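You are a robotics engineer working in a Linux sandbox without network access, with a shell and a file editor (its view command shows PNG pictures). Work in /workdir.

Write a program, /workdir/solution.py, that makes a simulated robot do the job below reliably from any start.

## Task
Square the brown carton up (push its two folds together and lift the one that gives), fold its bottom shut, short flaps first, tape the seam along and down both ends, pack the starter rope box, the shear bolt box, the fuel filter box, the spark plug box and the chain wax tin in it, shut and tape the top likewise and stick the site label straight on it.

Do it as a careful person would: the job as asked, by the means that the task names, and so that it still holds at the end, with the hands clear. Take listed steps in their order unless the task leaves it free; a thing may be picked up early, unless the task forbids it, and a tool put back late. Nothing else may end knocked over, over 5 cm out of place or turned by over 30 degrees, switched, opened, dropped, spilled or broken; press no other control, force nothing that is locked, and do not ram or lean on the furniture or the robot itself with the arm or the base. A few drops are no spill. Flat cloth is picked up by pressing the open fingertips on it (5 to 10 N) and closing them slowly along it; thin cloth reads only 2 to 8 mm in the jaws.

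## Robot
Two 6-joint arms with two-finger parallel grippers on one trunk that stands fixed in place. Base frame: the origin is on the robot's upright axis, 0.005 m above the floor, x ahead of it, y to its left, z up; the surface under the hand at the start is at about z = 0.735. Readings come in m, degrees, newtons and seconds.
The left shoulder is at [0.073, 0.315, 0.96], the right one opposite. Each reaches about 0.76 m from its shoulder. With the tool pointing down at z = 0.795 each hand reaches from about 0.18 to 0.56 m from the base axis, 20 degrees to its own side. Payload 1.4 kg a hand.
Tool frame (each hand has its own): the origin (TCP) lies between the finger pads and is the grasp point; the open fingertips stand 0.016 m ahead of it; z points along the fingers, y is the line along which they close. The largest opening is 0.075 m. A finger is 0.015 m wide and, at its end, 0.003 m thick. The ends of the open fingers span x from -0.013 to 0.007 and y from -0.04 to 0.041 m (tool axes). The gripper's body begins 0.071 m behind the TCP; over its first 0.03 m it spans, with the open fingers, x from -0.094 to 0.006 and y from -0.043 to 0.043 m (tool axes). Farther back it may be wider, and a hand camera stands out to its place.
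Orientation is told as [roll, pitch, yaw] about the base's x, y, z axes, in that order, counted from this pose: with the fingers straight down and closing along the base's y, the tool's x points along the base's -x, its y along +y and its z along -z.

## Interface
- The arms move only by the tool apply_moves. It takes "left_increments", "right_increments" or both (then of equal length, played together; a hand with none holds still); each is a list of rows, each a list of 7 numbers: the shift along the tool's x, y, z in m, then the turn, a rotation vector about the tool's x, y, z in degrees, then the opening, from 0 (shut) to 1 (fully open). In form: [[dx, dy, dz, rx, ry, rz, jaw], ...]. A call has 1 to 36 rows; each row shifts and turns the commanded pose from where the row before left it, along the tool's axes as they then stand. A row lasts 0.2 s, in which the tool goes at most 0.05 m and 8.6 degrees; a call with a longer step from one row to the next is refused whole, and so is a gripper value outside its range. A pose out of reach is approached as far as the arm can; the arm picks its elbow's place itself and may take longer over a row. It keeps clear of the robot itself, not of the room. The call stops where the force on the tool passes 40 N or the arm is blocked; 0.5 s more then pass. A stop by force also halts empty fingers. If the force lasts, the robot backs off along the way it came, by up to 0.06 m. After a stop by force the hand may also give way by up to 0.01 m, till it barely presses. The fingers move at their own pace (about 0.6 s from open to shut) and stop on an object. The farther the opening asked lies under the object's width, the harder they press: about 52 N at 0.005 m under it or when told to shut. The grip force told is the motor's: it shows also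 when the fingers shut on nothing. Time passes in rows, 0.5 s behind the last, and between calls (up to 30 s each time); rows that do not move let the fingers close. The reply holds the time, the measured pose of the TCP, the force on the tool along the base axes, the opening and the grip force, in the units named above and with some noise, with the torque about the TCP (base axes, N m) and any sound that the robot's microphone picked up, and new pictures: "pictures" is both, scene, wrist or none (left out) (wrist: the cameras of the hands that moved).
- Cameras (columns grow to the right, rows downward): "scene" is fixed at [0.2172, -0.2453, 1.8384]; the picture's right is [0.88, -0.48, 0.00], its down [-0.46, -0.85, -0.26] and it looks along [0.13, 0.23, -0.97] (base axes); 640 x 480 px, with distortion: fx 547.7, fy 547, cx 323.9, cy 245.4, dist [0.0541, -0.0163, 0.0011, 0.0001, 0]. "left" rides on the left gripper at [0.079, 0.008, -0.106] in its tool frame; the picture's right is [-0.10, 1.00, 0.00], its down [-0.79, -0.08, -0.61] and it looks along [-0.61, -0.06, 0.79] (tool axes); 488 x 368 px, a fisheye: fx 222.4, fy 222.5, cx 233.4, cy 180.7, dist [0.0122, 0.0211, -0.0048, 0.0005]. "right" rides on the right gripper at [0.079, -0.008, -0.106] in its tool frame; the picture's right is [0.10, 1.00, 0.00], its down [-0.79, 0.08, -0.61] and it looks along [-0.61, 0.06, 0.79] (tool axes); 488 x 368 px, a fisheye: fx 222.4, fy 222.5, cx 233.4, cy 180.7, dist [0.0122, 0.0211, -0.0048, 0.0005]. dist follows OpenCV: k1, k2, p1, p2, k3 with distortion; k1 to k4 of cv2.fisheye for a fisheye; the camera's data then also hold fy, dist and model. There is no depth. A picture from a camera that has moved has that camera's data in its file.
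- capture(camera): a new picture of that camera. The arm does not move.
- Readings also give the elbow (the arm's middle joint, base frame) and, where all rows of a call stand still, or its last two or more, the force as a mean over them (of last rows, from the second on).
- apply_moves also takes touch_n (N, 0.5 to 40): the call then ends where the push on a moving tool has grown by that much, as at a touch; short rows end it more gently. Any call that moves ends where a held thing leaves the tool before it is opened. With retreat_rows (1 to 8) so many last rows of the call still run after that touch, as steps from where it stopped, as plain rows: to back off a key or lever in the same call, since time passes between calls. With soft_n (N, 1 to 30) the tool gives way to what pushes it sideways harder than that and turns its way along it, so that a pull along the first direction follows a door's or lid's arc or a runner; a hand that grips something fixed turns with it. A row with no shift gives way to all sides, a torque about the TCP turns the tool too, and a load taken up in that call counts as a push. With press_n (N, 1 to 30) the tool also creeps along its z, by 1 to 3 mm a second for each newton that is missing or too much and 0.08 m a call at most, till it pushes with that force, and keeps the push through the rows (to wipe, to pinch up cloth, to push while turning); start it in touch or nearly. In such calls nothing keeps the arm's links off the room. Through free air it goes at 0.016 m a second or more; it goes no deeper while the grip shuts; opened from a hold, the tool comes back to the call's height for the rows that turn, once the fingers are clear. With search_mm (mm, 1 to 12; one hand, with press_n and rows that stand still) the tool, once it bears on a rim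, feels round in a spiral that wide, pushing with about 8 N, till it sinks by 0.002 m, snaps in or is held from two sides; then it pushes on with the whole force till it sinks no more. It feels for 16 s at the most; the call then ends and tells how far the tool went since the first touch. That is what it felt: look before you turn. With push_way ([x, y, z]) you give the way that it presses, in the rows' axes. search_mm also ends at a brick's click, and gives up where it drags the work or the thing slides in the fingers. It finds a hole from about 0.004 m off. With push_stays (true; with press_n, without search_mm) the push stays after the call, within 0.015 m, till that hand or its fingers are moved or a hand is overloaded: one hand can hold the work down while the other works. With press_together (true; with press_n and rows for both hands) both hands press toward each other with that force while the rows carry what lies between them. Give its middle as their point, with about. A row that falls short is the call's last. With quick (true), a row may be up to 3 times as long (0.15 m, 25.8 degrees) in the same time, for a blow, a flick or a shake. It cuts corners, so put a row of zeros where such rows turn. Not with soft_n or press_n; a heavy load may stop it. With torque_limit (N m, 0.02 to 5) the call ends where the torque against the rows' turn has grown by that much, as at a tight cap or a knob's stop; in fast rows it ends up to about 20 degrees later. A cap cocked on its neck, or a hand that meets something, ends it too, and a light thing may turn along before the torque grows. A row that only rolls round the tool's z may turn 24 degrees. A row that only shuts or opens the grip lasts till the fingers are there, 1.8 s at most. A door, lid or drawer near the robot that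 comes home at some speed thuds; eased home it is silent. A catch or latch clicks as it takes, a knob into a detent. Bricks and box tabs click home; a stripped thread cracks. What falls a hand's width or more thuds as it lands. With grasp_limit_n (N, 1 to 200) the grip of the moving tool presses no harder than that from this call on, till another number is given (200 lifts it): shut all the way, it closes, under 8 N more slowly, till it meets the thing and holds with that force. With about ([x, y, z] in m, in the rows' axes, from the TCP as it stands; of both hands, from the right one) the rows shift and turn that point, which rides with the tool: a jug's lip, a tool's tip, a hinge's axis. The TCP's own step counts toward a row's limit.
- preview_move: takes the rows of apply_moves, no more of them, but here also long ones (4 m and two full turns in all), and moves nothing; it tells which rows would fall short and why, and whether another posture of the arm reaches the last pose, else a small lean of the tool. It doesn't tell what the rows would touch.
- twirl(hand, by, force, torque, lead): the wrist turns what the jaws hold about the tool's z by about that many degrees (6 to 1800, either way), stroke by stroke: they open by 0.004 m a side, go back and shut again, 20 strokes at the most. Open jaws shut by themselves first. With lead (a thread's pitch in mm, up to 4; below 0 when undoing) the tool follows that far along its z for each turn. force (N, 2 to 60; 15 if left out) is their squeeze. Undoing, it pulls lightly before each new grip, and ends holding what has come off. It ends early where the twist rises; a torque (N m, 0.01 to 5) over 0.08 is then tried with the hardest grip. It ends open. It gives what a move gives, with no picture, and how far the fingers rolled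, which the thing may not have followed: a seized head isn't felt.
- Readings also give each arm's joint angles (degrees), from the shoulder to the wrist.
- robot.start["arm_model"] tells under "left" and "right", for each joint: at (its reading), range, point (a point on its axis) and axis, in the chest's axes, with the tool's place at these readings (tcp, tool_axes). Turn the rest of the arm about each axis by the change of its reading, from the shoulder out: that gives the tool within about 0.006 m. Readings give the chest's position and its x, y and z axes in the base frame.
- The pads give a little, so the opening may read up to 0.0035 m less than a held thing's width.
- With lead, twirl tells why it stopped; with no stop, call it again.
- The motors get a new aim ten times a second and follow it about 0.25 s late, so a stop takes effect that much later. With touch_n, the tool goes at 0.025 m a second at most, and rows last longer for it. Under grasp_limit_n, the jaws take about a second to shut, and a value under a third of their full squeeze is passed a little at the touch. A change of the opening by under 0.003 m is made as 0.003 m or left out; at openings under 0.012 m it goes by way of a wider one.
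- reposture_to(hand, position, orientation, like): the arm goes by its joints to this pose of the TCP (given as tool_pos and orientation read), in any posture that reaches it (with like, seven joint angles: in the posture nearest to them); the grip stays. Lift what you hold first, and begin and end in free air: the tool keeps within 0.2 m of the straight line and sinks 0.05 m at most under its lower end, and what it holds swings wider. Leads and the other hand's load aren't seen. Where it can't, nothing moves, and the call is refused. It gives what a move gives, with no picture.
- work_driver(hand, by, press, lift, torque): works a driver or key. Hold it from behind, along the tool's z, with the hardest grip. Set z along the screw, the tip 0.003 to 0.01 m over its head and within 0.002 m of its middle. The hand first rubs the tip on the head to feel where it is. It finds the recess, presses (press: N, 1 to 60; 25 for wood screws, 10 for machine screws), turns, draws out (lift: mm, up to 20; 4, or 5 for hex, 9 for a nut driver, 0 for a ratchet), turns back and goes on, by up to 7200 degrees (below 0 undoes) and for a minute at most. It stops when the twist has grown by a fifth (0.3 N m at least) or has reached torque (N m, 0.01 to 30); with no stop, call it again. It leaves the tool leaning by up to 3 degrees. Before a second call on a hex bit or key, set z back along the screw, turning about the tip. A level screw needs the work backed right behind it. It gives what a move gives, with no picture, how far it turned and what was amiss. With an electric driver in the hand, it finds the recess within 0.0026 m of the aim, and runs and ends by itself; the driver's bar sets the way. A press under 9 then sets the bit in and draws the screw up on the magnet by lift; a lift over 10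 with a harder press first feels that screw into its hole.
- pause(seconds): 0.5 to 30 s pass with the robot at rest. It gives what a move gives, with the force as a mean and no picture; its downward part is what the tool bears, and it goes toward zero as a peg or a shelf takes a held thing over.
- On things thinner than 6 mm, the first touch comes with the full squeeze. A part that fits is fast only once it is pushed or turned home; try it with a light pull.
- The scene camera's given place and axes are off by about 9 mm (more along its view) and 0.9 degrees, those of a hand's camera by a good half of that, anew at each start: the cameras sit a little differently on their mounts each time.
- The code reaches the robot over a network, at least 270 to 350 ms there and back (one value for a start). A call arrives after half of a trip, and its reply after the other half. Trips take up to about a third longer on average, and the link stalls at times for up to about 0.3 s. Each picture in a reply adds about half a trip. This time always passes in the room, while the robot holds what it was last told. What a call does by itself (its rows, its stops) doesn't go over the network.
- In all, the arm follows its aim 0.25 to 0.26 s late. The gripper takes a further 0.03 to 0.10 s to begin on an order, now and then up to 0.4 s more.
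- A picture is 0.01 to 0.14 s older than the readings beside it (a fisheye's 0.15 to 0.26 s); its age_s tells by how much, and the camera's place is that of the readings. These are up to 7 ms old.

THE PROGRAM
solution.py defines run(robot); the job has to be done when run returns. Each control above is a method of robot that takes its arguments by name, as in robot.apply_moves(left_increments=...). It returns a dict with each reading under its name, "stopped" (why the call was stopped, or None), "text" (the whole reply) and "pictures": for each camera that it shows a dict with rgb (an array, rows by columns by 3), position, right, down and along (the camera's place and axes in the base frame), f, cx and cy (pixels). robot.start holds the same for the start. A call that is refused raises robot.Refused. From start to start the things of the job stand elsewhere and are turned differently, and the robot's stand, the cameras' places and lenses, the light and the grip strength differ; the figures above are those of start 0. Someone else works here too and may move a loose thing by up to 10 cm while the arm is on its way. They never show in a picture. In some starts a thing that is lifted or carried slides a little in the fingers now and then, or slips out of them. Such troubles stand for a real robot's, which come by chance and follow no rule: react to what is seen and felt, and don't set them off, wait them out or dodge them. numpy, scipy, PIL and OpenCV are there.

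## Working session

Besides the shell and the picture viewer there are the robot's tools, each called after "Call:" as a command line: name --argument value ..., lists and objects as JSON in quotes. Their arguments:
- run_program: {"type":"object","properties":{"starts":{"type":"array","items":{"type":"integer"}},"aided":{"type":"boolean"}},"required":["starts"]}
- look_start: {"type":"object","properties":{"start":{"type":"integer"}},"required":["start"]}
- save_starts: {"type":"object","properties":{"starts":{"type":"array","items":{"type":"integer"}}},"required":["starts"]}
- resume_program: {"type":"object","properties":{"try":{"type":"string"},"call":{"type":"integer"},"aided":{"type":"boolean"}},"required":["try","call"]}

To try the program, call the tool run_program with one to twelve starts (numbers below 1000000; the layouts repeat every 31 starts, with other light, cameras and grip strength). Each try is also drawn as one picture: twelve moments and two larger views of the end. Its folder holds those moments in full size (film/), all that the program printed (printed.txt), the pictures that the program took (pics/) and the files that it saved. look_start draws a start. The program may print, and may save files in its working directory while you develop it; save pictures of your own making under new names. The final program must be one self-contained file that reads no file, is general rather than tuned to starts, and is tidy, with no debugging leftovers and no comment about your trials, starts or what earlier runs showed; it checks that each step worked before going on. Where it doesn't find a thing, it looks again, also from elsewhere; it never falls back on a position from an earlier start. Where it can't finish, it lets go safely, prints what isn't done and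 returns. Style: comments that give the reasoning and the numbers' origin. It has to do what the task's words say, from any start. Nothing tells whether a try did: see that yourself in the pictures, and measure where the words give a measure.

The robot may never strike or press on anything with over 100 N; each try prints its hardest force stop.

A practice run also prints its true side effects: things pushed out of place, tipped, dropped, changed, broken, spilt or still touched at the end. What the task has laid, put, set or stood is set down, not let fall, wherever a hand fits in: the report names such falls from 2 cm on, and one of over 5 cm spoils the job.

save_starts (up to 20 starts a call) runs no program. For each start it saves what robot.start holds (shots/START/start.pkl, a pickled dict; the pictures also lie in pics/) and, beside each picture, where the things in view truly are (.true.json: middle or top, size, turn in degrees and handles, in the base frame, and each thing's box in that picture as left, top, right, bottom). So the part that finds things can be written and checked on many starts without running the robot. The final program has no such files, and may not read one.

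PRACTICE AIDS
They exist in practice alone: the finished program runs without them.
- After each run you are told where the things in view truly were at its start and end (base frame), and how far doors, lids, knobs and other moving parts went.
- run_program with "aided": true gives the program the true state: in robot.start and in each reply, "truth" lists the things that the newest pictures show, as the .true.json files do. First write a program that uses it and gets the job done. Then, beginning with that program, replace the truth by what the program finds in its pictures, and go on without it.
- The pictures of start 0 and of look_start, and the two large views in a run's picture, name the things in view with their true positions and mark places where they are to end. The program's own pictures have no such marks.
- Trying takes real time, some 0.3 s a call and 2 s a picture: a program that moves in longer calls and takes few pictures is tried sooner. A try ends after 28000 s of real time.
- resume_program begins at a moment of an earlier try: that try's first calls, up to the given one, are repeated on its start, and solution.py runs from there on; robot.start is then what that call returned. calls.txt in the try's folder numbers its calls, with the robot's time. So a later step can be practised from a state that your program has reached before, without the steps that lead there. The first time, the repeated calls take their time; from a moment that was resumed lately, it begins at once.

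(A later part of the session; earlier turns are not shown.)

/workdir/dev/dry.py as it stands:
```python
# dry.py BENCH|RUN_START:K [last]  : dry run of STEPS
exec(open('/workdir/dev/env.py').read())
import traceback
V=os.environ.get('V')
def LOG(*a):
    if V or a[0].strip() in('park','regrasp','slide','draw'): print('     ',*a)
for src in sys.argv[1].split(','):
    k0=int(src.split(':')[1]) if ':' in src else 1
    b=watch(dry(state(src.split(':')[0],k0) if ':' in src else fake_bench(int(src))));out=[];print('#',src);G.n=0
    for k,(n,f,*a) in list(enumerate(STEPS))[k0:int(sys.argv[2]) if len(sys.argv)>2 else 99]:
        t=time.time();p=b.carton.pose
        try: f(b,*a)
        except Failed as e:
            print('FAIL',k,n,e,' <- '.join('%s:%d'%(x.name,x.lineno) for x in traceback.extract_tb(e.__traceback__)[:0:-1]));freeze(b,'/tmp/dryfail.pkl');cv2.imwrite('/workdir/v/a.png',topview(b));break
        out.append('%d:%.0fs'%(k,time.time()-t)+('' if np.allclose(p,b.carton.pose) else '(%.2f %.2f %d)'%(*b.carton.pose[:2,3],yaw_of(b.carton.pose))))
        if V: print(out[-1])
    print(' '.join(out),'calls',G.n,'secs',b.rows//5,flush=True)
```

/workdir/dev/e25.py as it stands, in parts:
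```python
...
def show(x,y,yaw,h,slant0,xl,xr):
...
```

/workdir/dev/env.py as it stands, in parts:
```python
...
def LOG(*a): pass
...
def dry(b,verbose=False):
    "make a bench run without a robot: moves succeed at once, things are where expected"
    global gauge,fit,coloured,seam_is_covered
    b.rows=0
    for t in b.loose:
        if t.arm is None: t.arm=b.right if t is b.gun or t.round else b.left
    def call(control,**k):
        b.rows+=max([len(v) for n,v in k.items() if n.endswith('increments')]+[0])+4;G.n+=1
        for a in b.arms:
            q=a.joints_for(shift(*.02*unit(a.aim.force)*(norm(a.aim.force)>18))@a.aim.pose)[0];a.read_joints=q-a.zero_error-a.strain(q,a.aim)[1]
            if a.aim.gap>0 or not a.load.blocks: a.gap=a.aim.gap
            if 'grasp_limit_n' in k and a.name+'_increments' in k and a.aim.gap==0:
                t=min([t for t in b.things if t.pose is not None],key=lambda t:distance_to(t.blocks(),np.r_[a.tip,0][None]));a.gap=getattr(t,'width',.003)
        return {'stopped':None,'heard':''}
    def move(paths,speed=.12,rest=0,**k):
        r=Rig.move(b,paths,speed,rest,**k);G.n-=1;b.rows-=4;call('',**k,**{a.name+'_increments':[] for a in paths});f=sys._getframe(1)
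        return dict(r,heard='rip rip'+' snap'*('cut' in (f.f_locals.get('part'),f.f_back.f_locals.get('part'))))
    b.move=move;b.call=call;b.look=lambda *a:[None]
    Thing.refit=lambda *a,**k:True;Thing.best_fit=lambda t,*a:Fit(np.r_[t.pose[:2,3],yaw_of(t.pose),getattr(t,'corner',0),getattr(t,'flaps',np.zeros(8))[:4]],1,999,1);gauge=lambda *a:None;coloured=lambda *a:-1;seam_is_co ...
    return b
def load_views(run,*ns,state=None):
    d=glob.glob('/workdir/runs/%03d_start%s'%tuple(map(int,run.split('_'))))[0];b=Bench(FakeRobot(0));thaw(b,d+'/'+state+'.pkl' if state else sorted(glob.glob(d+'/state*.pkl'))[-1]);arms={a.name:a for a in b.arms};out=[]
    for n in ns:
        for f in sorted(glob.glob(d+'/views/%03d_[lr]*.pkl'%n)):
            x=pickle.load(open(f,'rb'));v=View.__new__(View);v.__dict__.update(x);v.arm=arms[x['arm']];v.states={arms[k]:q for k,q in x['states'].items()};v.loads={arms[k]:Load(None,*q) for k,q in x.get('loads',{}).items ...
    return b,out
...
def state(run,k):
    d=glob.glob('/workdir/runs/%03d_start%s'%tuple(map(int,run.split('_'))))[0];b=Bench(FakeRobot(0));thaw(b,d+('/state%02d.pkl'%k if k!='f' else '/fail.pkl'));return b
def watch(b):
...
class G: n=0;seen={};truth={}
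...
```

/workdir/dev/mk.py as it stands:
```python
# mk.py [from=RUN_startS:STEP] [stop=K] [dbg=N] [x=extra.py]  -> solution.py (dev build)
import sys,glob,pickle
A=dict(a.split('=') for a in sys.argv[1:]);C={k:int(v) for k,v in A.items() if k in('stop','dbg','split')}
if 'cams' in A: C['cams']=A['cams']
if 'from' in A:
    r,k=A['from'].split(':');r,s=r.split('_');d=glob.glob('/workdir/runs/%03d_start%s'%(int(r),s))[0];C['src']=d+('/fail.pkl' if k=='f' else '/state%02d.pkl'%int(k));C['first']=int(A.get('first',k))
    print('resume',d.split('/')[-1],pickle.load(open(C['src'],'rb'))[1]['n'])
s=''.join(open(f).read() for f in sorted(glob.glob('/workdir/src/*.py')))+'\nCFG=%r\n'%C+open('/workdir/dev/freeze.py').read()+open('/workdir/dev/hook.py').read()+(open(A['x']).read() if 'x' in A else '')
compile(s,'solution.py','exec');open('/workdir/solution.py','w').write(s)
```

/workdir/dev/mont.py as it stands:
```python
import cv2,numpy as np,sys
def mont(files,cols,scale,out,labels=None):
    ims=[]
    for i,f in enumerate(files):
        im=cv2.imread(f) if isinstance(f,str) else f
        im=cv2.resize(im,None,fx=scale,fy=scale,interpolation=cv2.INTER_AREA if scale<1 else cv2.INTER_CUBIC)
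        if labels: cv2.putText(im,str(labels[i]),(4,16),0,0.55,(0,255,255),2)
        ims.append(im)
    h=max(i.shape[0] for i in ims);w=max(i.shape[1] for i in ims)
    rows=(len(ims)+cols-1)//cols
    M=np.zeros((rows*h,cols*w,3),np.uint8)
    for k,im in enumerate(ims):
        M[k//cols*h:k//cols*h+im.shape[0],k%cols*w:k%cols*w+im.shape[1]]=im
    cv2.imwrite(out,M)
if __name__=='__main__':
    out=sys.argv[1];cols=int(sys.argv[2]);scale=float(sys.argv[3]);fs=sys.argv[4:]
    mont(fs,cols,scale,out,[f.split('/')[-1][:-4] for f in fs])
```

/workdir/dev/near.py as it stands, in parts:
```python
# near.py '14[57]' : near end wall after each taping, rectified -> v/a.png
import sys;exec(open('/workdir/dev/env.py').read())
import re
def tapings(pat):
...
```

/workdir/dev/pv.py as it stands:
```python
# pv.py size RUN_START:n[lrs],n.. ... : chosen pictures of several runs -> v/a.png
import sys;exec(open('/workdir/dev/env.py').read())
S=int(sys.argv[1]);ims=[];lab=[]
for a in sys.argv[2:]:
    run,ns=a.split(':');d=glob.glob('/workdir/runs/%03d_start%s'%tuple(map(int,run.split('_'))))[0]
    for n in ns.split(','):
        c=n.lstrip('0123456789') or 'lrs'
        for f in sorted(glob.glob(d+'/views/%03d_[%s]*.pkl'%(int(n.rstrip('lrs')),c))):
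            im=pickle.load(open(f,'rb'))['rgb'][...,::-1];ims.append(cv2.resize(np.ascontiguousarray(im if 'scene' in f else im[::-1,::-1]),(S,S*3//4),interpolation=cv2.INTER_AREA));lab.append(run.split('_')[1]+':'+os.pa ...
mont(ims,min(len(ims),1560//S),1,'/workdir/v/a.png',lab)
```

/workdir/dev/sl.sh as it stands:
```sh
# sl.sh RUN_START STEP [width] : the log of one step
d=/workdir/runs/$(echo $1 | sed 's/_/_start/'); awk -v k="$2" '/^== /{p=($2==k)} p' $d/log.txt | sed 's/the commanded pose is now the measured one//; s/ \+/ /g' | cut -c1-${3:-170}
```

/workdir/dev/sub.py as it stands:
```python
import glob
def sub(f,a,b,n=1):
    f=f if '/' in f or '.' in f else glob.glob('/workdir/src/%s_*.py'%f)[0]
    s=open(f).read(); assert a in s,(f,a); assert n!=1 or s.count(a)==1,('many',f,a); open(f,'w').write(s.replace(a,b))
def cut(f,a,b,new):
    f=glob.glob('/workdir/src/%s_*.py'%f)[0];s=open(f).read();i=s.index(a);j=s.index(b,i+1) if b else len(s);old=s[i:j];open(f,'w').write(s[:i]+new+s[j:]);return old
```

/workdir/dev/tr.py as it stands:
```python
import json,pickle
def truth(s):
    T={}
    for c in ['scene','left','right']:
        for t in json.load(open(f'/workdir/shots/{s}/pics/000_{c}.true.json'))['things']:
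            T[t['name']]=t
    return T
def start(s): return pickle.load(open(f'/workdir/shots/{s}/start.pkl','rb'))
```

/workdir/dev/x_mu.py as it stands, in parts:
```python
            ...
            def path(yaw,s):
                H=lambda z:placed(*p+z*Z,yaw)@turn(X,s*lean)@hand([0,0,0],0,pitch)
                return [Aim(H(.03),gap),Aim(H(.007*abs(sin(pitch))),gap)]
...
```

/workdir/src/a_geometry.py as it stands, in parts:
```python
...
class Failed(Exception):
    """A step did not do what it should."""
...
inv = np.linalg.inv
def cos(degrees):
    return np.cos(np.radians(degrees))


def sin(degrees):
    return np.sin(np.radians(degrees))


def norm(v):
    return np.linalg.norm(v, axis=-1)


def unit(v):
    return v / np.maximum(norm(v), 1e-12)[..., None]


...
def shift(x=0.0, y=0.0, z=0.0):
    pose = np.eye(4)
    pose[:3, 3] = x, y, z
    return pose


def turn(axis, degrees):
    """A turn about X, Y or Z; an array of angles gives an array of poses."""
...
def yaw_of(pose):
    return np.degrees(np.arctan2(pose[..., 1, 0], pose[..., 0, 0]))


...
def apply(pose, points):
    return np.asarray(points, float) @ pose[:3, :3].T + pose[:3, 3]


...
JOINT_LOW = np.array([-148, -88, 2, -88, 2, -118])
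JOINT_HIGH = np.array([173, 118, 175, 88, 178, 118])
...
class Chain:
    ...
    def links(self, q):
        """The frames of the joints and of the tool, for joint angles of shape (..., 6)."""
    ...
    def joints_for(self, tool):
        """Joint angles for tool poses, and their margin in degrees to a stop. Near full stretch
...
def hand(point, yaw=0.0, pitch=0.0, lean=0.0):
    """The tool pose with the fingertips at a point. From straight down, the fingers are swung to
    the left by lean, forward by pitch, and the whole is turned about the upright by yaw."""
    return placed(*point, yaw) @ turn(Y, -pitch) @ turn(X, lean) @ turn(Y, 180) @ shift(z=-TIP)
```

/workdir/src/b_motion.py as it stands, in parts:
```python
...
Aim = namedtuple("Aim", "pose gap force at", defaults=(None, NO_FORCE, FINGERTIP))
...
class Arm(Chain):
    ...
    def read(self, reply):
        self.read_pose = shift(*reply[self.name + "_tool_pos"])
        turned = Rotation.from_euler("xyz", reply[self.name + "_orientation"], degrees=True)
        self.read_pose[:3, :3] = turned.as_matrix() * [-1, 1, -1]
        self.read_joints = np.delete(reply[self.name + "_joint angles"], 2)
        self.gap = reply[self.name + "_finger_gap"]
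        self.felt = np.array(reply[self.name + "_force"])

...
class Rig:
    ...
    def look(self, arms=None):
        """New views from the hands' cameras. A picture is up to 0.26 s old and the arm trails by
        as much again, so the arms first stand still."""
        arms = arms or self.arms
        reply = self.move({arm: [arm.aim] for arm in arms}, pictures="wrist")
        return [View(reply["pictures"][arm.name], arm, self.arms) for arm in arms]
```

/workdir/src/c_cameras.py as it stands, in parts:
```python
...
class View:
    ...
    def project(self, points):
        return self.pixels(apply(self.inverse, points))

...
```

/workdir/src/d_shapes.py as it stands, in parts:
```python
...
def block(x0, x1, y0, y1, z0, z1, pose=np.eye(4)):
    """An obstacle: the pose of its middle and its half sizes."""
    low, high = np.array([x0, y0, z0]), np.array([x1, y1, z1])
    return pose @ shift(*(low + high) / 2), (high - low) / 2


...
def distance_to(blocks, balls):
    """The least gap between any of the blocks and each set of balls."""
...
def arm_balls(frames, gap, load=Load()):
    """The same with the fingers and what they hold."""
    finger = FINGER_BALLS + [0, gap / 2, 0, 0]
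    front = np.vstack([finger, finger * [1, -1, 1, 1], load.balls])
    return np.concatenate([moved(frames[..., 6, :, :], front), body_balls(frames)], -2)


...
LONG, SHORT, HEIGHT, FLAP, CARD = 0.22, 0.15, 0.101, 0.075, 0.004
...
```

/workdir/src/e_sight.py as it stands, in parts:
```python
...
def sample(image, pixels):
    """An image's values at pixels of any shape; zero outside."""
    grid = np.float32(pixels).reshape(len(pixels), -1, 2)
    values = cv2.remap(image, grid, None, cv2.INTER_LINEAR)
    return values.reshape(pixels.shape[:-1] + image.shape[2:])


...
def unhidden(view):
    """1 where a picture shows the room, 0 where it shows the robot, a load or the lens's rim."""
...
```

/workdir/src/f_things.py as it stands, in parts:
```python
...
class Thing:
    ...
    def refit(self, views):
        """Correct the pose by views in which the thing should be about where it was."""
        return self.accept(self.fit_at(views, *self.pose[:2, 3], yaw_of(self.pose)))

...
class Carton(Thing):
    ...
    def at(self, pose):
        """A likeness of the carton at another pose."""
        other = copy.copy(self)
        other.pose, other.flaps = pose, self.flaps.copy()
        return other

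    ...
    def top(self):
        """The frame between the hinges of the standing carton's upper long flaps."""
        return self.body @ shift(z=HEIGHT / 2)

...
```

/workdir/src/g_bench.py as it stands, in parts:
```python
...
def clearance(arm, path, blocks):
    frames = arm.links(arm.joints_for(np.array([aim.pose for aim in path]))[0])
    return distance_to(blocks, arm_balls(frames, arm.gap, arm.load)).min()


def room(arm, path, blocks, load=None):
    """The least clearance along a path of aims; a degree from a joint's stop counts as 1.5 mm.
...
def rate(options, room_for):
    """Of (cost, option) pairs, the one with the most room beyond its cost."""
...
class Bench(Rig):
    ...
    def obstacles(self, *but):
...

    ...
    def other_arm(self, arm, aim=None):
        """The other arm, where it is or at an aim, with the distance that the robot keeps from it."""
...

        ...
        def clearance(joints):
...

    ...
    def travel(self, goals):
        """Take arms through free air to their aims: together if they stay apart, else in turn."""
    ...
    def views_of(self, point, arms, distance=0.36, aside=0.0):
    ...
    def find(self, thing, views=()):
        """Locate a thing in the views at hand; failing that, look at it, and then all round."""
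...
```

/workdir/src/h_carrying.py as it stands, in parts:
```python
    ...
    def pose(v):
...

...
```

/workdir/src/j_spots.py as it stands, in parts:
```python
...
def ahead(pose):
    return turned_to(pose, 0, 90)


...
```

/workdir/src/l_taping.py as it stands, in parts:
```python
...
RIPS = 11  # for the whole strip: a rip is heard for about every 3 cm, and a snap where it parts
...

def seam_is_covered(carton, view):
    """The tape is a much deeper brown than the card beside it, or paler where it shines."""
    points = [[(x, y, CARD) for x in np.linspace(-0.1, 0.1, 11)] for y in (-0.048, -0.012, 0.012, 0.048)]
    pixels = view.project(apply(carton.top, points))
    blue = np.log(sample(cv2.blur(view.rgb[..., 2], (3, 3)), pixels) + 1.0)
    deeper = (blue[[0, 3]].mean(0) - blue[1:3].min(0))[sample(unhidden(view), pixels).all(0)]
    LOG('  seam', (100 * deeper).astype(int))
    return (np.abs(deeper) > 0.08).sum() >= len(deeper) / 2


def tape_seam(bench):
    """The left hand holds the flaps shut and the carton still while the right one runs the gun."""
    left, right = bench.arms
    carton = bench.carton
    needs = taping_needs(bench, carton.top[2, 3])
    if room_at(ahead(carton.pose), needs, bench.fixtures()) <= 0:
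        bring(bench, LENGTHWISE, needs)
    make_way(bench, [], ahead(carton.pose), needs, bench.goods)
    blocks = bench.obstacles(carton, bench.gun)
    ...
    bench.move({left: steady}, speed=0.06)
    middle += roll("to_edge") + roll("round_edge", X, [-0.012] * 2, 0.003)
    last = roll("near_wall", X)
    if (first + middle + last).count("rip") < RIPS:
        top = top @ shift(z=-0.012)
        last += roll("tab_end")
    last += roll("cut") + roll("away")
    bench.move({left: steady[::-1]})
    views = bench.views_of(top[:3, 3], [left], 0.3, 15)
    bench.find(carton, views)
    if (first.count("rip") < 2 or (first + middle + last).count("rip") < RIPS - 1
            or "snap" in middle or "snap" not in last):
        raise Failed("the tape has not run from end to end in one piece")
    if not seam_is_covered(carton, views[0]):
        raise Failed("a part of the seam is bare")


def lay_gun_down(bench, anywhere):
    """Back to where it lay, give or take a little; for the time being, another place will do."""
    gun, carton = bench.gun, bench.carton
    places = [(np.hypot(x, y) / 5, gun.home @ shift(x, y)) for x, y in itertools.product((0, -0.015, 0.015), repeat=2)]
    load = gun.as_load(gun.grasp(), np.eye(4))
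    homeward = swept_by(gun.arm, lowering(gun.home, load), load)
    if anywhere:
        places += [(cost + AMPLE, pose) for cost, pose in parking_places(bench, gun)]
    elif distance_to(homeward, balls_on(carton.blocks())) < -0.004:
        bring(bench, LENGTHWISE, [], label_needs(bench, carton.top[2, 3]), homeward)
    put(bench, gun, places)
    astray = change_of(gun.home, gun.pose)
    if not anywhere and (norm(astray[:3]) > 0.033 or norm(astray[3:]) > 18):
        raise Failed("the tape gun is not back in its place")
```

```bash
cd /workdir && grep -n "JOINT_LOW" src/a_geometry.py | head -2; grep -n -A3 "^JOINT_LOW" src/a_geometry.py; cat > /tmp/w/t.py <<'EOF'
exec(open('/workdir/dev/env.py').read())
r=np.random.default_rng(0)
for d in sorted(glob.glob('/workdir/runs/14[47]_start*'))[::2]:
  for k in (5,15):
    if not os.path.exists(d+'/state%02d.pkl'%(k+1)): continue
    b=state(d[14:].replace('start',''),k+1);arm=b.left;top=ahead(b.carton.top);t=time.time()
    q=r.uniform(JOINT_LOW+8,JOINT_HIGH-8,(200000,6));tools=arm.links(q)[:,-1];cams=tools@arm.mount;out=[]
    for end in (-1,1):
        p=apply(top,[end*.114,0,-.02]);e=cams[:,:3,3]-p;s=unit(-(cams[:,:3,:3]*e[:,:,None]).sum(1));f=end*e@top[:3,0]/norm(e)
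        ok=(f>.1)&(s@unit(np.array([0,-.4,1]))>cos(35))&(norm(e)>.15)&(norm(e)<.45)&(e[:,2]>.05);T=tools[ok];qq,m=arm.joints_for(T)
        c=distance_to(b.obstacles()+b.other_arm(arm)+[block(-2,2,-2,2,-1,0)],arm_balls(arm.links(qq),0,arm.load)) if len(T) else m;g=(m>8)&(c>.03)
        if g.any(): i=np.argmax(f[ok]/norm(e[ok])*g);out.append('%d f%.2f d%.2f %s'%(g.sum(),f[ok][i],norm(e[ok][i]),qq[i].astype(int)))
        else: out.append('none')
    print(d[14:],top[:2,3],int(yaw_of(top)),' | '.join(out))
EOF
python3 /tmp/w/t.py
```

```text
107:JOINT_LOW = np.array([-148, -88, 2, -88, 2, -118])
152:        margin = np.minimum(q - JOINT_LOW, JOINT_HIGH - q).min(-1)
107:JOINT_LOW = np.array([-148, -88, 2, -88, 2, -118])
108-JOINT_HIGH = np.array([173, 118, 175, 88, 178, 118])
109-TIP = 0.016  # the fingertips stand this far ahead of the TCP
110-OPENING = 0.075
144_start107 [ 0.488 -0.095] 4 401 f0.76 d0.21 [ 47  -3 129  17 108  97] | 16 f0.49 d0.31 [  9  60  53   7  21 -97]
144_start107 [ 0.492 -0.068] 14 243 f0.75 d0.22 [ 60   8 120  27 138  87] | 26 f0.49 d0.34 [  4  67  87 -69  31 -82]
144_start112 [ 0.411 -0.134] -2 275 f0.56 d0.25 [ 31  12 154 -37  46  88] | 27 f0.40 d0.27 [ 18  66  74 -75  16 -99]
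144_start112 [ 0.433 -0.046] 14 142 f0.40 d0.23 [ 32   1 149 -23  64  53] | 46 f0.42 d0.16 [  28   43   77   17   53 -100]
144_start115 [ 0.375 -0.051] 18 89 f0.43 d0.36 [ 78 -59 150  42 111  72] | 117 f0.74 d0.24 [  21   35   75   36   53 -109]
144_start115 [ 0.449 -0.019] 15 231 f0.61 d0.20 [ 45  -7 156 -19 101  82] | 50 f0.50 d0.20 [ 17  37  85  12  35 -97]
144_start117 [ 0.475 -0.053] 10 361 f0.62 d0.23 [ 36 -20 156  -1  95  97] | 21 f0.36 d0.22 [ 13  48 101 -75  17 -81]
144_start117 [ 0.475 -0.05 ] 13 255 f0.68 d0.23 [ 51  -7 152 -16 115  81] | 30 f0.65 d0.28 [  6  69  73 -59  15 -91]
144_start120 [ 0.47  -0.154] 0 400 f0.61 d0.19 [ 53   7 112  15 116  55] | 22 f0.38 d0.17 [ 33  56  54   0  54 -67]
144_start120 [ 0.477 -0.091] 7 346 f0.68 d0.18 [ 48  13 153 -41 110 103] | 29 f0.52 d0.26 [ 16  57  81 -33  41 -77]
147_start138 [ 0.488 -0.091] 2 451 f0.73 d0.25 [ 37   0 153 -43  74  63] | 14 f0.52 d0.28 [ 11  73  49 -58  11 -55]
147_start138 [0.45  0.057] 27 124 f0.68 d0.21 [ 45  -5 154  -2 101 105] | 79 f0.64 d0.26 [  6  55  47  53  58 -95]
147_start140 [ 0.453 -0.122] -2 439 f0.68 d0.25 [ 49 -18 150 -38  87  53] | 16 f0.53 d0.25 [ 18  58  54  -4  10 -75]
147_start140 [ 0.481 -0.069] 8 313 f0.59 d0.20 [ 42  10 132  -1 102  59] | 18 f0.48 d0.22 [ 17  58  49  26  29 -74]
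147_start142 [ 0.455 -0.127] 4 309 f0.79 d0.22 [ 56  -2 153 -31 105 103] | 32 f0.56 d0.29 [ 15  59  79 -71  25 -60]
147_start142 [ 0.463 -0.069] 8 305 f0.63 d0.27 [ 40   0 149   1  71  94] | 34 f0.56 d0.26 [ 11  53  91 -49  11 -85]
147_start144 [ 0.393 -0.073] 11 155 f0.33 d0.25 [ 30  17 158 -72  29  92] | 63 f0.78 d0.20 [ 21  48  57  33  32 -96]
147_start144 [ 0.431 -0.014] 21 124 f0.37 d0.22 [ 51 -18 150  -7 119  44] | 79 f0.52 d0.17 [ 11  33 116 -30  20 -93]
147_start146 [ 0.377 -0.048] 19 91 f0.42 d0.34 [112 -49 144  65 160  99] | 126 f0.65 d0.20 [ 19  29  91  13  45 -70]
147_start146 [0.409 0.004] 21 87 f0.43 d0.33 [ 62 -45 156  24 100  44] | 110 f0.82 d0.17 [  9  54  63  38  13 -83]
147_start148 [ 0.474 -0.05 ] 7 393 f0.79 d0.18 [ 44  -5 151 -11  98 109] | 9 f0.29 d0.23 [  18   41   63   42   50 -106]
147_start148 [ 0.479 -0.047] 13 245 f0.73 d0.24 [ 45   8 146 -17  76  93] | 34 f0.52 d0.22 [ 19  53  60  19  56 -86]
```

```bash
cd /workdir && python3 - <<'EOF'
exec(open('/workdir/dev/sub.py').read())
cut('l','def seam_is_covered(','def tape_seam(','''def tape_at(view, top, line):
    """For those points of the strip's middle line that show: whether there is tape. It is a much
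    deeper brown than the card beside it, or paler where it shines."""
    pixels = view.project(apply(top, [line + y * Y for y in (-0.048, -0.012, 0.012, 0.048)]))
    blue = np.log(sample(cv2.blur(view.rgb[..., 2], (3, 3)), pixels) + 1.0)
    deeper = (blue[[0, 3]].mean(0) - blue[1:3].min(0))[sample(unhidden(view), pixels).all(0)]
    LOG('  seam' if len(line) > 2 else '  tab #%d' % G.n, (100 * deeper).astype(int))
    return np.abs(deeper) > 0.08


def seam_is_covered(bench):
    views = bench.views_of(bench.carton.top[:3, 3], [bench.left], 0.3, 15)
    bench.find(bench.carton, views)
    taped = tape_at(views[0], bench.carton.top, np.linspace([-0.1, 0, CARD], [0.1, 0, CARD], 11))
    return taped.sum() >= len(taped) / 2  # between dark and shining, it looks like the card


def tab_is_down(bench, end):
    """Look at an end wall from the left. If the hand cannot, the sounds have to be trusted."""
    arm, carton = bench.left, bench.carton.at(bench.carton.pose)
    line = np.array([[end * (LONG / 2 + CARD), 0, CARD - down] for down in (0.01, 0.03)])
    middle, inward = apply(ahead(carton.top), line.mean(0)), yaw_of(ahead(carton.top)) - 90
    blocks = bench.obstacles() + bench.other_arm(arm)
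    aim = rate([((1 - sin(slant) * sin(pitch)) / 100 + (distance + abs(aside) / 1000) / 100,
                 Aim(hand(middle, inward - end * slant, pitch) @ turn(Z, roll) @ shift(z=-distance)
                     @ turn(Y, aside) @ turn(X, -22) @ inv(arm.mount)))
                for slant, pitch, distance, roll, aside in itertools.product(
                    (22, 32, 45), (45, 57, 70), (0.19, 0.25, 0.32), range(0, 360, 20), (0, -20, 20, -40, 40))],
               lambda aim: room(arm, [aim], blocks) - 0.012).option
    if aim is None:
        LOG('  no view of end', end)
        return True
    bench.travel({arm: aim})
    views = bench.look([arm])
    carton.refit(views)
    return tape_at(views[0], ahead(carton.top), line).all()


''')
cut('l','''    views = bench.views_of(top[:3, 3], [left], 0.3, 15)
    bench.find(carton, views)
    if (first''','def lay_gun_down','''    if not seam_is_covered(bench):
        raise Failed("a part of the seam is bare")
    if (first.count("rip") < 2 or (first + middle + last).count("rip") < RIPS - 1
            or "snap" in middle or "snap" not in last):
        raise Failed("the tape has not run from end to end in one piece")
    if not all(tab_is_down(bench, end) for end in (1, -1)):
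        raise Failed("the tape does not go down both ends")


''')
s=open('/workdir/dev/env.py').read().replace("coloured,seam_is_covered","coloured,tape_at").replace("seam_is_covered=lambda *a:True","tape_at=lambda *a:np.ones(2,bool)");open('/workdir/dev/env.py','w').write(s)
EOF
cat > /tmp/w/t.py <<'EOF'
exec(open('/workdir/dev/env.py').read())
for d in sorted(glob.glob('/workdir/runs/14[47]_start*'))[::2]:
  for k in (5,15):
    if not os.path.exists(d+'/state%02d.pkl'%(k+1)): continue
    b=dry(state(d[14:].replace('start',''),k+1));arm=b.left;top=ahead(b.carton.top);t=time.time();out=[]
    for end in (1,-1):
        a=arm.aim;r=b.rows
        try: tab_is_down(b,end)
        except Failed as e: out.append(str(e));continue
        e=(arm.aim.pose@arm.mount)[:3,3]-apply(top,[end*.114,0,-.02])
        out.append('none' if a is arm.aim else 'f%.2f d%.2f c%d r%d %s'%(end*e@top[:3,0]/norm(e),norm(e),1e3*clearance(arm,[arm.aim],b.obstacles()),b.rows-r,arm.joints_for(arm.aim.pose)[0].astype(int)))
    print(d[14:],' | '.join(out),int(time.time()-t))
EOF
python3 /tmp/w/t.py
```

```text
144_start107 f0.44 d0.21 c84 r19 [ 19  51  69 -31  19 -65] | f0.66 d0.21 c61 r47 [ 33  13 129   8  70  89] 1
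144_start107 f0.66 d0.21 c72 r21 [ 13  63  64 -42  20 -40] | f0.66 d0.21 c48 r31 [ 41  16 132   2  92  89] 1
144_start112 f0.49 d0.21 c81 r21 [ 23  51  74 -39  26 -40] | f0.66 d0.21 c29 r32 [ 42   3 146 -18  70  93] 7
144_start112 f0.66 d0.21 c59 r19 [ 12  51  75 -13  27 -50] | f0.59 d0.21 c44 r32 [ 44   6 132  27  90  94] 1
144_start115 f0.66 d0.21 c76 r17 [ 15  30  83  32  27 -84] | f0.37 d0.21 c28 r31 [ 50   4 109  62  87  91] 1
144_start115 f0.59 d0.21 c45 r18 [ 15  43  77   5  36 -70] | f0.66 d0.21 c27 r32 [ 56  -3 142   1 115  60] 2
144_start117 f0.49 d0.21 c70 r18 [ 13  47  64  18  22 -86] | f0.66 d0.21 c28 r37 [ 34   4 152 -27  73  95] 10
144_start117 f0.59 d0.21 c103 r18 [ 15  51  70  -8  23 -74] | f0.66 d0.21 c28 r33 [ 40  12 144  -4  90  88] 1
144_start120 f0.44 d0.21 c90 r19 [ 25  53  68 -34  21 -63] | f0.66 d0.21 c34 r32 [ 41  14 138 -21  72  93] 2
144_start120 f0.49 d0.21 c72 r18 [ 17  54  70   2  21 -83] | f0.66 d0.21 c34 r34 [ 38  26 151 -47  74  95] 5
147_start138 f0.35 d0.21 c54 r19 [ 18  50  75 -20  21 -81] | f0.66 d0.21 c27 r33 [ 32  14 138 -20  66  88] 6
147_start138 f0.66 d0.21 c80 r19 [  1  48  70  36  24 -94] | f0.59 d0.21 c41 r36 [ 37   0 144  22  91  99] 1
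147_start140 f0.49 d0.21 c81 r20 [ 22  55  65 -35  26 -41] | f0.66 d0.21 c57 r33 [ 37  11 133   7  69  86] 3
147_start140 f0.59 d0.21 c87 r19 [ 18  56  63  -5  21 -75] | f0.66 d0.21 c48 r35 [ 36  22 144 -17  74  95] 2
147_start142 f0.49 d0.21 c65 r18 [ 23  46  66   9  25 -78] | f0.66 d0.21 c58 r34 [ 43  10 137   1  75  98] 1
147_start142 f0.59 d0.21 c101 r19 [ 19  48  74 -10  22 -73] | f0.66 d0.21 c34 r34 [ 36  21 149 -20  73  95] 1
147_start144 f0.66 d0.21 c98 r18 [ 17  39  76  -3  28 -49] | f0.49 d0.21 c30 r30 [ 50   3 108  64  87  97] 1
147_start144 f0.66 d0.21 c55 r19 [  8  46  71  34  25 -91] | f0.59 d0.21 c27 r35 [ 50  -2 135  18 103  82] 1
147_start146 f0.66 d0.21 c83 r17 [ 14  32  81  34  26 -85] | f0.26 d0.21 c43 r31 [ 43   1 120  55  73  89] 2
147_start146 f0.66 d0.21 c51 r19 [  7  40  83  32  24 -94] | f0.49 d0.21 c29 r37 [ 48  -6 140  24  90 100] 2
147_start148 f0.49 d0.21 c84 r21 [ 12  47  79 -39  25 -41] | f0.66 d0.21 c31 r30 [ 31   0 151 -18  69  91] 5
147_start148 f0.59 d0.21 c98 r19 [ 13  51  70  -6  22 -75] | f0.66 d0.21 c31 r37 [ 37  20 156 -47  78  99] 7
```

```bash
cd /workdir && python3 dev/mk.py from=147_149:5 stop=6 dbg=0
```

```text
resume 147_start149 96
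```

Call:
resume_program --try "147_start149" --call 96 --aided true

```text
start 149: the program ran to its end; ended at 528 s after 56 calls; force stops 0; side effects: sp gun is still touched; picture: runs/148_start149/film.png
truly, at the start (base frame, m): brown carton middle [0.511, 0.018, 0.747], turned -93.0 degrees; starter rope box middle [0.446, 0.268, 0.757], turned 147.0 degrees; brown carton inside top [0.466, 0.02, 0.823], turned -93.0 degrees; shear bolt box middle [0.385, 0.442, 0.76], turned -2.0 degrees; fuel filter box middle [0.579, 0.41, 0.764], turned 22.0 degrees; spark plug box middle [0.352, 0.252, 0.758], turned 113.0 degrees; chain wax tin middle [0.388, -0.487, 0.762], turned -16.0 degrees; site label middle [0.603, 0.276, 0.82], turned -94.0 degrees; red tape gun middle [0.506, -0.342, 0.774], turned 7.0 degrees; brown carton right bottom flap middle [0.417, -0.163, 0.749], turned to -0.0 degrees (shut 90.0, open 0.0); brown carton back bottom flap middle [0.415, -0.128, 0.756], turned to 0.0 degrees (shut 90.0, open 0.0); brown carton back wall middle [0.503, -0.132, 0.756], turned to 178.0 degrees (shut 90.0, open 0.0)
truly, at the end (base frame, m): brown carton middle [0.409, -0.005, 0.871], turned -170.0 degrees; starter rope box middle [0.446, 0.268, 0.757], turned 147.0 degrees; brown carton inside top [0.423, -0.081, 0.916], turned -170.0 degrees; shear bolt box middle [0.385, 0.442, 0.76], turned -2.0 degrees; fuel filter box middle [0.579, 0.41, 0.764], turned 22.0 degrees; spark plug box middle [0.352, 0.252, 0.758], turned 113.0 degrees; chain wax tin middle [0.388, -0.487, 0.762], turned -16.0 degrees; site label middle [0.603, 0.276, 0.82], turned -94.0 degrees; red tape gun middle [0.24, -0.11, 1.111], turned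 7.0 degrees; brown carton right wall middle [0.316, -0.1, 0.871], turned to 92.0 degrees (shut 90.0, open 0.0); brown carton right bottom flap middle [0.353, -0.092, 0.914], turned to 97.1 degrees (shut 90.0, open 0.0); brown carton front bottom flap middle [0.416, -0.043, 0.922], turned to 90.5 degrees (shut 90.0, open 0.0); brown carton right top flap middle [0.316, -0.1, 0.787], turned to -0.0 degrees (shut 90.0, open 0.0); brown carton front top flap middle [0.409, -0.004, 0.783], turned to -1.2 degrees (shut 90.0, open 0.0); brown carton back bottom flap middle [0.435, -0.118, 0.922], turned to 90.4 degrees (shut 90.0, open 0.0); brown carton left bottom flap middle [0.499, -0.069, 0.914], turned to 95.8 degrees (shut 90.0, open 0.0)
truly, parts that move: brown carton right bottom flap turns from 90 (shut) to 0 (open) degrees: -0 at the start, -0 to 162.4 on the way, 97.1 at the end; brown carton back bottom flap turns from 90 (shut) to 0 (open) degrees: 0 at the start, -6.3 to 90.5 on the way, 90.4 at the end; brown carton back wall turns from 90 (shut) to 0 (open) degrees: 178 at the start, 45 to 178 on the way, 88 at the end; brown carton left bottom flap turns from 90 (shut) to 0 (open) degrees: 0 at the start, 0 to 160.7 on the way, 95.8 at the end; brown carton back top flap turns from 90 (shut) to 0 (open) degrees: 0 at the start, 0 to 3.2 on the way, 0.8 at the end; brown carton left wall turns from 90 (shut) to 0 (open) degrees: 2 at the start, 2 to 135 on the way, 92 at the end; brown carton front bottom flap turns from 90 (shut) to 0 (open) degrees: 0 at the start, -1.5 to 90.6 on the way, 90.5 at the end; brown carton left top flap turns from 90 (shut) to 0 (open) degrees: 0 at the start, 0 to 0 on the way, 0 at the end
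Once more, since the tape does not go down both ends.
```

```bash
cd /workdir && sh dev/sl.sh 148_149 5 90
```

```text
== 5 tape the bottom #96 t=0 cpu=0
 fit #98 tape gun [ 0.578 -0.412] [-13] m0.82 571 d[-1 -1 0] 
 take tape gun |r e[ 0 2 -1] 0d F[0 1 2] g21
 fit #104 carton [ 0.414 -0.069] [-168 87 53 96 52 101] m0.60 1161 d[-1 2 0] bbf=52 fbf=52
 gauge #105 tape gun [-0.268 5.241 3.677] 0.6647 306.3 True
 shut (15, 48, 11) |l e[-4 -4 3] 1d F[ 1 -1 24] g34 bbf=90 fbf=90 lbf=95 rbf=96 brown=[0.4
 start 1 False |r e[9 3 3] 2d F[ 8 2 -3] g21 96 brown=[0.405, 0.002] -170
 far_wall 1 False |r e[ 0 2 -2] 1d F[ 5 0 -2] g21 96 brown=[0.405, 0.002] -170
 onto_top 1 False |r e[-6 1 -6] 2d F[2 1 4] g21 97 brown=[0.405, 0.002] -170
 first_part 0 False |r e[2 2 0] 1d F[-4 0 -8] g21 97 brown=[0.405, 0.002] -170
 along 5 False |r e[-2 2 2] 1d F[ 1 -1 8] g21 97 brown=[0.405, 0.002] -170
 to_edge 1 False |r e[2 1 6] 1d F[ 1 -2 -2] g21 97 brown=[0.405, 0.001] -170
 round_edge 0 False |r e[-4 -3 -3] 1d F[-2 0 -2] g21 97 brown=[0.405, 0.001] -170
 near_wall 0 False |r e[-1 0 2] 1d F[-6 -1 -1] g21 97 brown=[0.405, 0.001] -170
 tab_end 1 True |r e[0 1 4] 1d F[-5 -2 -2] g21 97 brown=[0.405, 0.001] -170
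 cut 0 True |r e[-5 14 16] 3d F[-9 -1 0] g21 97 brown=[0.405, 0.001] -170
 away 0 False |r e[-1 1 2] 1d F[ 0 1 -6] g21 97 brown=[0.405, 0.001] -170
 fit #122 carton [ 0.412 -0.075] [-169 91 90 90 90 90] m0.77 711 d[-2 -5 -1] bbf=90 fbf=90
 seam [68 67 68 74 81 82 83 86 89 93 96]
 fit #124 carton [ 0.416 -0.066] [-171 91 90 90 90 90] m0.78 319 d[ 4 8 -2] bbf=90 fbf=90 
 tab #124 [50 51]
 fit #126 carton [ 0.414 -0.073] [-170 91 90 90 90 90] m0.75 470 d[2 1 0] bbf=90 fbf=90 rb
 tab #126 [4]
 FAILED #126 the tape does not go down both ends
 fit #131 carton [ 0.415 -0.073] [-170 91 90 90 90 90] m0.84 982 d[ 3 1 -1] bbf=90 fbf=90 
 gauge #132 tape gun [ 1.857 -0.852 -0.244] 0.7975 293.2 False
 shut (15, 48, 11) |l e[-14 3 -2] 3d F[-1 2 23] g35 bbf=90 fbf=90 lbf=95 rbf=97 brown=[0.4
 start 1 False |r e[6 4 3] 1d F[ 7 1 -3] g21 7 brown=[0.408, -0.005] -170
 far_wall 1 False |r e[-2 2 -1] 1d F[ 5 0 -2] g21 7 brown=[0.408, -0.005] -170
 onto_top 1 False |r e[-5 -1 -4] 1d F[-1 0 1] g21 7 brown=[0.408, -0.005] -170
 first_part 0 False |r e[3 3 0] 1d F[-6 0 -8] g21 7 brown=[0.408, -0.005] -170
 along 5 False |r e[ 2 -2 1] 0d F[2 1 6] g21 7 brown=[0.409, -0.005] -170
 to_edge 1 False |r e[1 0 3] 0d F[ 0 1 -5] g21 7 brown=[0.409, -0.005] -170
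 round_edge 1 False |r e[-4 -2 -3] 1d F[ 0 -2 -3] g21 7 brown=[0.409, -0.005] -170
 near_wall 1 False |r e[-1 1 3] 1d F[-5 -1 -1] g21 7 brown=[0.409, -0.005] -170
 cut 0 True |r e[-5 5 6] 2d F[-7 -2 -5] g21 7 brown=[0.409, -0.005] -170
 away 0 False |r e[-2 2 5] 1d F[ 0 0 -6] g21 7 brown=[0.409, -0.005] -170
 fit #148 carton [ 0.417 -0.081] [-169 91 90 90 90 90] m0.72 734 d[ 1 -7 1] bbf=90 fbf=90 
 seam [67 66 71 74 83 81 84 89 88 95 95]
 fit #150 carton [ 0.419 -0.074] [-168 91 90 90 90 90] m0.82 374 d[3 7 1] bbf=90 fbf=90 lb
 tab #150 [51 52]
 fit #152 carton [ 0.419 -0.077] [-171 91 90 90 90 90] m0.83 570 d[ 2 4 -1] bbf=90 fbf=90 
 tab #152 [51]
```

```bash
cd /workdir && python3 dev/pv.py 390 148_149:124,126,150,152
```

```text
(no output)
```

View /workdir/v/a.png

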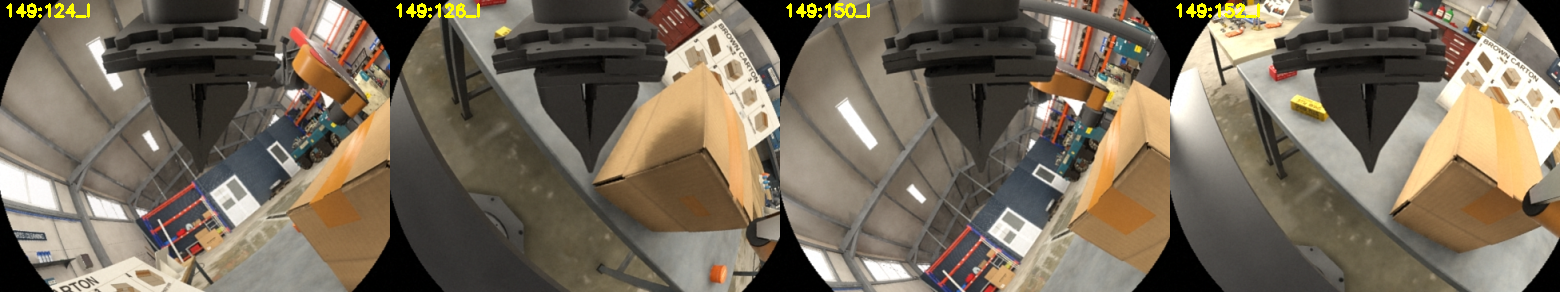

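```bash
cd /workdir && cat > /tmp/w/t.py <<'EOF'
__name__='x';exec(open('/workdir/dev/near.py').read())
A=[];B=[];N=[]
for run,n,rips,ct,v in tapings('14[1457]'):
    line=np.linspace([-0.1, 0, CARD], [0.1, 0, CARD], 11)
    px=v.project(apply(ahead(ct.top),[line+y*Y for y in (-.048,-.012,.012,.048)]));c=np.log(sample(cv2.blur(v.rgb,(3,3)),px)+1.);ok=sample(unhidden(v),px).all(0)
    bl=c[...,2];a=(bl[[0,3]].mean(0)-bl[1:3].min(0))[ok];w=c[...,0]-c[...,2];b_=(w[1:3].max(0)-w[3])[ok]
    A.append((abs(a)>.08).mean());B.append((abs(b_)>.08).mean());N.append((abs(w[0]-w[3])[ok]>.08).mean())
print(np.sort(A)[:8],np.sort(B)[:8],np.sort(N)[-8:])
EOF
python3 /tmp/w/t.py
```

```text
[0.818 0.818 0.889 0.9   0.909 0.909 0.909 0.909] [0.545 0.727 0.727 0.818 0.818 0.818 0.889 0.9  ] [0.091 0.091 0.091 0.182 0.364 0.727 1.    1.   ]
```

```bash
cd /workdir && python3 - <<'EOF'
exec(open('/workdir/dev/sub.py').read())
cut('l','def tape_at(','def tape_seam(','''def colours_across(view, top, line, offsets):
    """The logarithms of the colours at some distances to the left of a line, where they all show."""
    pixels = view.project(apply(top, [line + y * Y for y in offsets]))
    return np.log(sample(cv2.blur(view.rgb, (3, 3)), pixels) + 1.0)[:, sample(unhidden(view), pixels).all(0)]


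def seam_is_covered(bench):
    """The tape is a much deeper brown than the card beside it, or paler where it shines."""
    views = bench.views_of(bench.carton.top[:3, 3], [bench.left], 0.3, 15)
    bench.find(bench.carton, views)
    seam = np.linspace([-0.1, 0, CARD], [0.1, 0, CARD], 11)
    blue = colours_across(views[0], bench.carton.top, seam, (-0.048, -0.012, 0.012, 0.048))[..., 2]
    deeper = blue[[0, 3]].mean(0) - blue[1:3].min(0)
    LOG('  seam', (100 * deeper).astype(int))
    return (np.abs(deeper) > 0.08).sum() >= len(deeper) / 2


def tab_is_down(bench, end):
    """Look at an end wall from the left. If the hand cannot, the sounds have to be trusted."""
    arm, carton = bench.left, bench.carton.at(ahead(bench.carton.pose))
    tab = np.array([[end * (LONG / 2 + CARD), 0, CARD - down] for down in (0.012, 0.03)])
    middle, across = apply(carton.top, tab.mean(0)), yaw_of(carton.pose) - 90
    blocks = bench.obstacles() + bench.other_arm(arm)
    aims = [((1 - sin(slant) * sin(pitch) + distance + abs(aside) / 400) / 100,
             Aim(hand(middle, across - end * slant, pitch) @ turn(Z, roll) @ shift(z=-distance)
                 @ turn(Y, aside) @ turn(X, -22) @ inv(arm.mount)))
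            for slant, pitch, distance, roll, aside in itertools.product(
                (22, 32, 45), (45, 57, 70), (0.19, 0.25, 0.32), range(0, 360, 20), range(-40, 41, 20))]
    aim = rate(aims, lambda aim: room(arm, [aim], blocks) - 0.012).option
    if aim is None:
        LOG('  no view of end', end)
        return True
    bench.travel({arm: aim})
    views = bench.look([arm])
    carton.refit(views)
    browner = colours_across(views[0], carton.top, tab, (-0.012, 0.012, 0.048)) @ [1, 0, -1]
    LOG('  tab #%d' % G.n, (100 * (browner[:2].max(0) - browner[2])).astype(int))
    return (browner[:2].max(0) - browner[2] > 0.15).all()  # tape gives about 0.5


''')
s=open('/workdir/dev/env.py').read().replace("coloured,tape_at","coloured,colours_across").replace("tape_at=lambda *a:np.ones(2,bool)","colours_across=lambda v,t,l,o:np.array([[[0,0,abs(y)*20]]*2 for y in o])");open('/workdir/dev/env.py','w').write(s)
EOF
cat > /tmp/w/t.py <<'EOF'
exec(open('/workdir/dev/env.py').read())
def LOG(*a): print(*a)
for n,end in ((124,1),(126,-1),(150,1),(152,-1)):
    b,V=load_views('148_149',n);b.travel=lambda *a:0;b.look=lambda *a:V;print(tab_is_down(b,end))
EOF
python3 /tmp/w/t.py; cat src/n_label.py
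```

```text
  tab #0 [65 60]
True
  tab #0 [0 0]
False
  tab #0 [61 61]
True
  tab #0 [47]
True


# ---------------------------------------------------------------- the label

# The label is pinched by its faces, at the end that stands out of the feeder. The fingers dip by a
# little more than their wedge, so that they can bring that end down on the carton; the rest of the
# label then hangs at HANG degrees. The hand may be turned in the label's plane and lie on either side.
PINCH, DIP, HANG = -0.043, 30, 43
LABEL_GRIPS = [(abs(yaw) / 6000, turn(Y, DIP) @ hand(0 * Z, yaw - roll, 0, roll))
               for yaw in (15, 0, -15, -30, -45, -60) for roll in (90, -90)]
# The leaflet shows it in the middle of a long flap; out of reach, another place on the top will do.
LABEL_PLACES = [(np.hypot(x, y) / 8, shift(x, 0.03 - y, CARD)) for x in (0, 0.04, -0.04, 0.02, -0.02) for y in (0, 0.03)]


def peeling_path(label, grip):
    """The fingers rise as they shut, since they bend the label's end up."""
    return [Aim(label.pose @ shift(PINCH + x, 0, z - 0.003) @ grip, gap) for x, z, gap in (
        (-0.04, 0.03, 0.03), (-0.03, 0, 0.03), (0, 0, 0.03), *[(0.003, 0.007, 0)] * 2,
        (-0.03, 0.005, 0), (-0.04, 0.03, 0), (-0.04, 0.11, 0))]


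def laying_path(place, grip):
    """The label's far end lands first and the rest is swung down about it; the fingers draw out."""
    def at(angle, gap=0.0, x=0.0, y=0.0, z=0.0):
        return Aim(place @ shift(LABEL_HALF[0] + x, y, z) @ turn(Y, angle) @ shift(PINCH - LABEL_HALF[0])
                   @ turn(Y, -angle) @ grip, gap)
    return [at(HANG, z=0.05), *(at(angle) for angle in (HANG, 30, 17, 5)),
            *[at(5, 0.012, z=0.004)] * 3, at(5, 0.012, -0.032, 0, 0.006), at(5, 0.012, -0.032, 0.1, 0.03)]


def dabbing_paths(place, spots):
    """Two fingertips press on each of some spots."""
    for yaw, pitch in itertools.product((80, 65, 95, 50), (30, 40, 50)):
        def at(x, y, z, force=0):
            return touching(place, [x, y, z - 0.003], hand(0 * Z, yaw, pitch), [0.006, 0, TIP], -force * Z, 0.019)
        yield abs(yaw - 80) / 5000 + (pitch - 30) / 5000, [
            at(*spots[0], 0.05),
            *(at(*spot, *how) for spot in spots for how in ((0.012, 0), (0, 0), (0, 6), (0, 6), (0, 0), (0.012, 0))),
            at(*spots[-1], 0.05)]


def label_grips(bench, blocks):
    return [(cost + AMPLE - min(spare, AMPLE), grip) for cost, grip in LABEL_GRIPS
            for spare in [room(bench.left, peeling_path(bench.label, grip), blocks, Load())] if spare > 0]


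def label_needs(bench, height, places=LABEL_PLACES[:1]):
    grips = label_grips(bench, bench.obstacles(bench.label, bench.carton, *bench.loose))
    return [Need(bench.left, [(cost + extra, laying_path(shift(z=height) @ place, grip))
                              for cost, grip in grips for extra, place in places]),
            Need(bench.right, list(dabbing_paths(shift(z=height), [(0.08, 0.05)])))]


def lay_label(bench):
    """The right hand holds the label's middle down while the left one comes off its glue."""
    left, right = bench.arms
    carton, label = bench.carton, bench.label

    def best_hold(place, grip):
        blocks, lay = bench.obstacles(carton), laying_path(ahead(carton.top) @ place, grip)
        spare, beside = room(left, lay, blocks, Load()), swept_by(left, lay[4:5], Load())
        return rate(dabbing_paths(ahead(carton.top) @ place, [(0.038, 0), (0.002, 0)]), lambda path: min(
            spare, room(right, path, blocks), 3 * room(right, path[:9], beside)) if spare > 0 else spare)

    def best_place(grip):
        return rate(LABEL_PLACES, lambda place: best_hold(place, grip).room)

    if bench.label_place is not None:
        return
    if not left.load.blocks:
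        bench.loose = []  # the gun is back in its place
        bring(bench, LENGTHWISE, label_needs(bench, carton.top[2, 3], LABEL_PLACES[:6:2]))
        grip = choose(label_grips(bench, bench.obstacles(label)), lambda grip: best_place(grip).room, "take the label")
        from_afar = bench.views_of(label.pose[:3, 3], [left], 0.28)
        bench.find(label, from_afar)
        bench.reach_for(label, lambda: {left: peeling_path(label, grip)})
        label.refit(from_afar + bench.look([left]))  # from here alone it is seen almost edge on
        path = peeling_path(label, grip)
        bench.move({left: path[:3]}, speed=0.05)
        for aim in path[3:]:
            with contextlib.suppress(Failed):  # once a finger is on its glue, there is no way back
                bench.move({left: [aim]}, speed=0.04, grasp_limit_n=20)
            LOG('  peel', STATE(bench, [left]))
        if coloured(bench.look([left]), "white", apply(label.pose, sheet(0, 0.05, -0.03, 0.03))) > 0.5:
            raise Failed("the label is still on the feeder")
        hanging = [block(0, 0.1, -0.04, 0.04, -0.01, 0.01, inv(grip) @ turn(Y, HANG))]
        left.load = Load(seat=inv(grip), blocks=hanging, balls=balls_on(hanging))
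        LOG('  label grip', [k for k, (_, each) in enumerate(LABEL_GRIPS) if each is grip], best_place(grip)[1])
    grip = inv(left.load.seat)
    place = needed(best_place(grip).option, "lay the label")
    hold = carried(inv(ahead(carton.top)), best_hold(place, grip).option)
    bench.find(carton, bench.views_of(carton.top[:3, 3], [right], 0.33, 15))
    lay = bench.reach_for(carton, lambda: {left: laying_path(ahead(carton.top) @ place, grip)})[left]
    hold = carried(ahead(carton.top), hold)
    bench.move({left: lay[:5]}, speed=0.05)
    left.load, bench.label_place = Load(), place
    try:
        bench.travel({right: hold[0]})
        bench.move({right: hold[:11]}, speed=0.05)
    finally:
        bench.move({left: lay[5:]}, speed=0.04)
    bench.move({right: hold[11:]}, speed=0.05)


def see_label(bench):
    """Find the label on the carton's top; returns how far it is askew."""
    carton = bench.carton
    views = bench.views_of(carton.top[:3, 3], bench.arms, 0.33)
    bench.find(carton, views)
    found = fit(views, lambda v: {"white": apply(ahead(carton.top) @ bench.label_place @ placed(*v), LABEL_SHEET)},
                [0, 0, 0, 0], [0.02, 0.02, 0.005, 10], FROM_AFAR)
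    LOG('  label', found[:3], G.truth.get('site label', {}).get('yaw'), TRUE()[-28:])
    if found.match < 0.4:
        raise Failed("the label is not to be seen on the carton")
    bench.label_place = bench.label_place @ placed(*found.values * [1, 1, 0, 1])
    return abs(yaw_of(bench.label_place))


def press_label(bench):
    see_label(bench)
    spots = list(itertools.product((-0.038, 0, 0.038), (0, -0.024, 0.024)))
    bench.move(bench.reach_for_carton(lambda arm: dabbing_paths(ahead(bench.carton.top) @ bench.label_place, spots),
                                      "press the label on", [bench.right]), speed=0.05)
    if (askew := see_label(bench)) > 5:
        print(f"The label is {askew:.0f} degrees askew.")
```

```bash
cd /workdir && sed -i 's/# tape gives about 0.5/# the tape has about 0.5 more/' src/l_taping.py && python3 dev/dry.py 20 | tail -1 | cut -c1-60 && python3 dev/mk.py dbg=0
```

```text
1:14s(0.38 -0.11 -91) 2:2s(0.38 -0.10 -90) 3:4s 4:5s(0.42 -0
```

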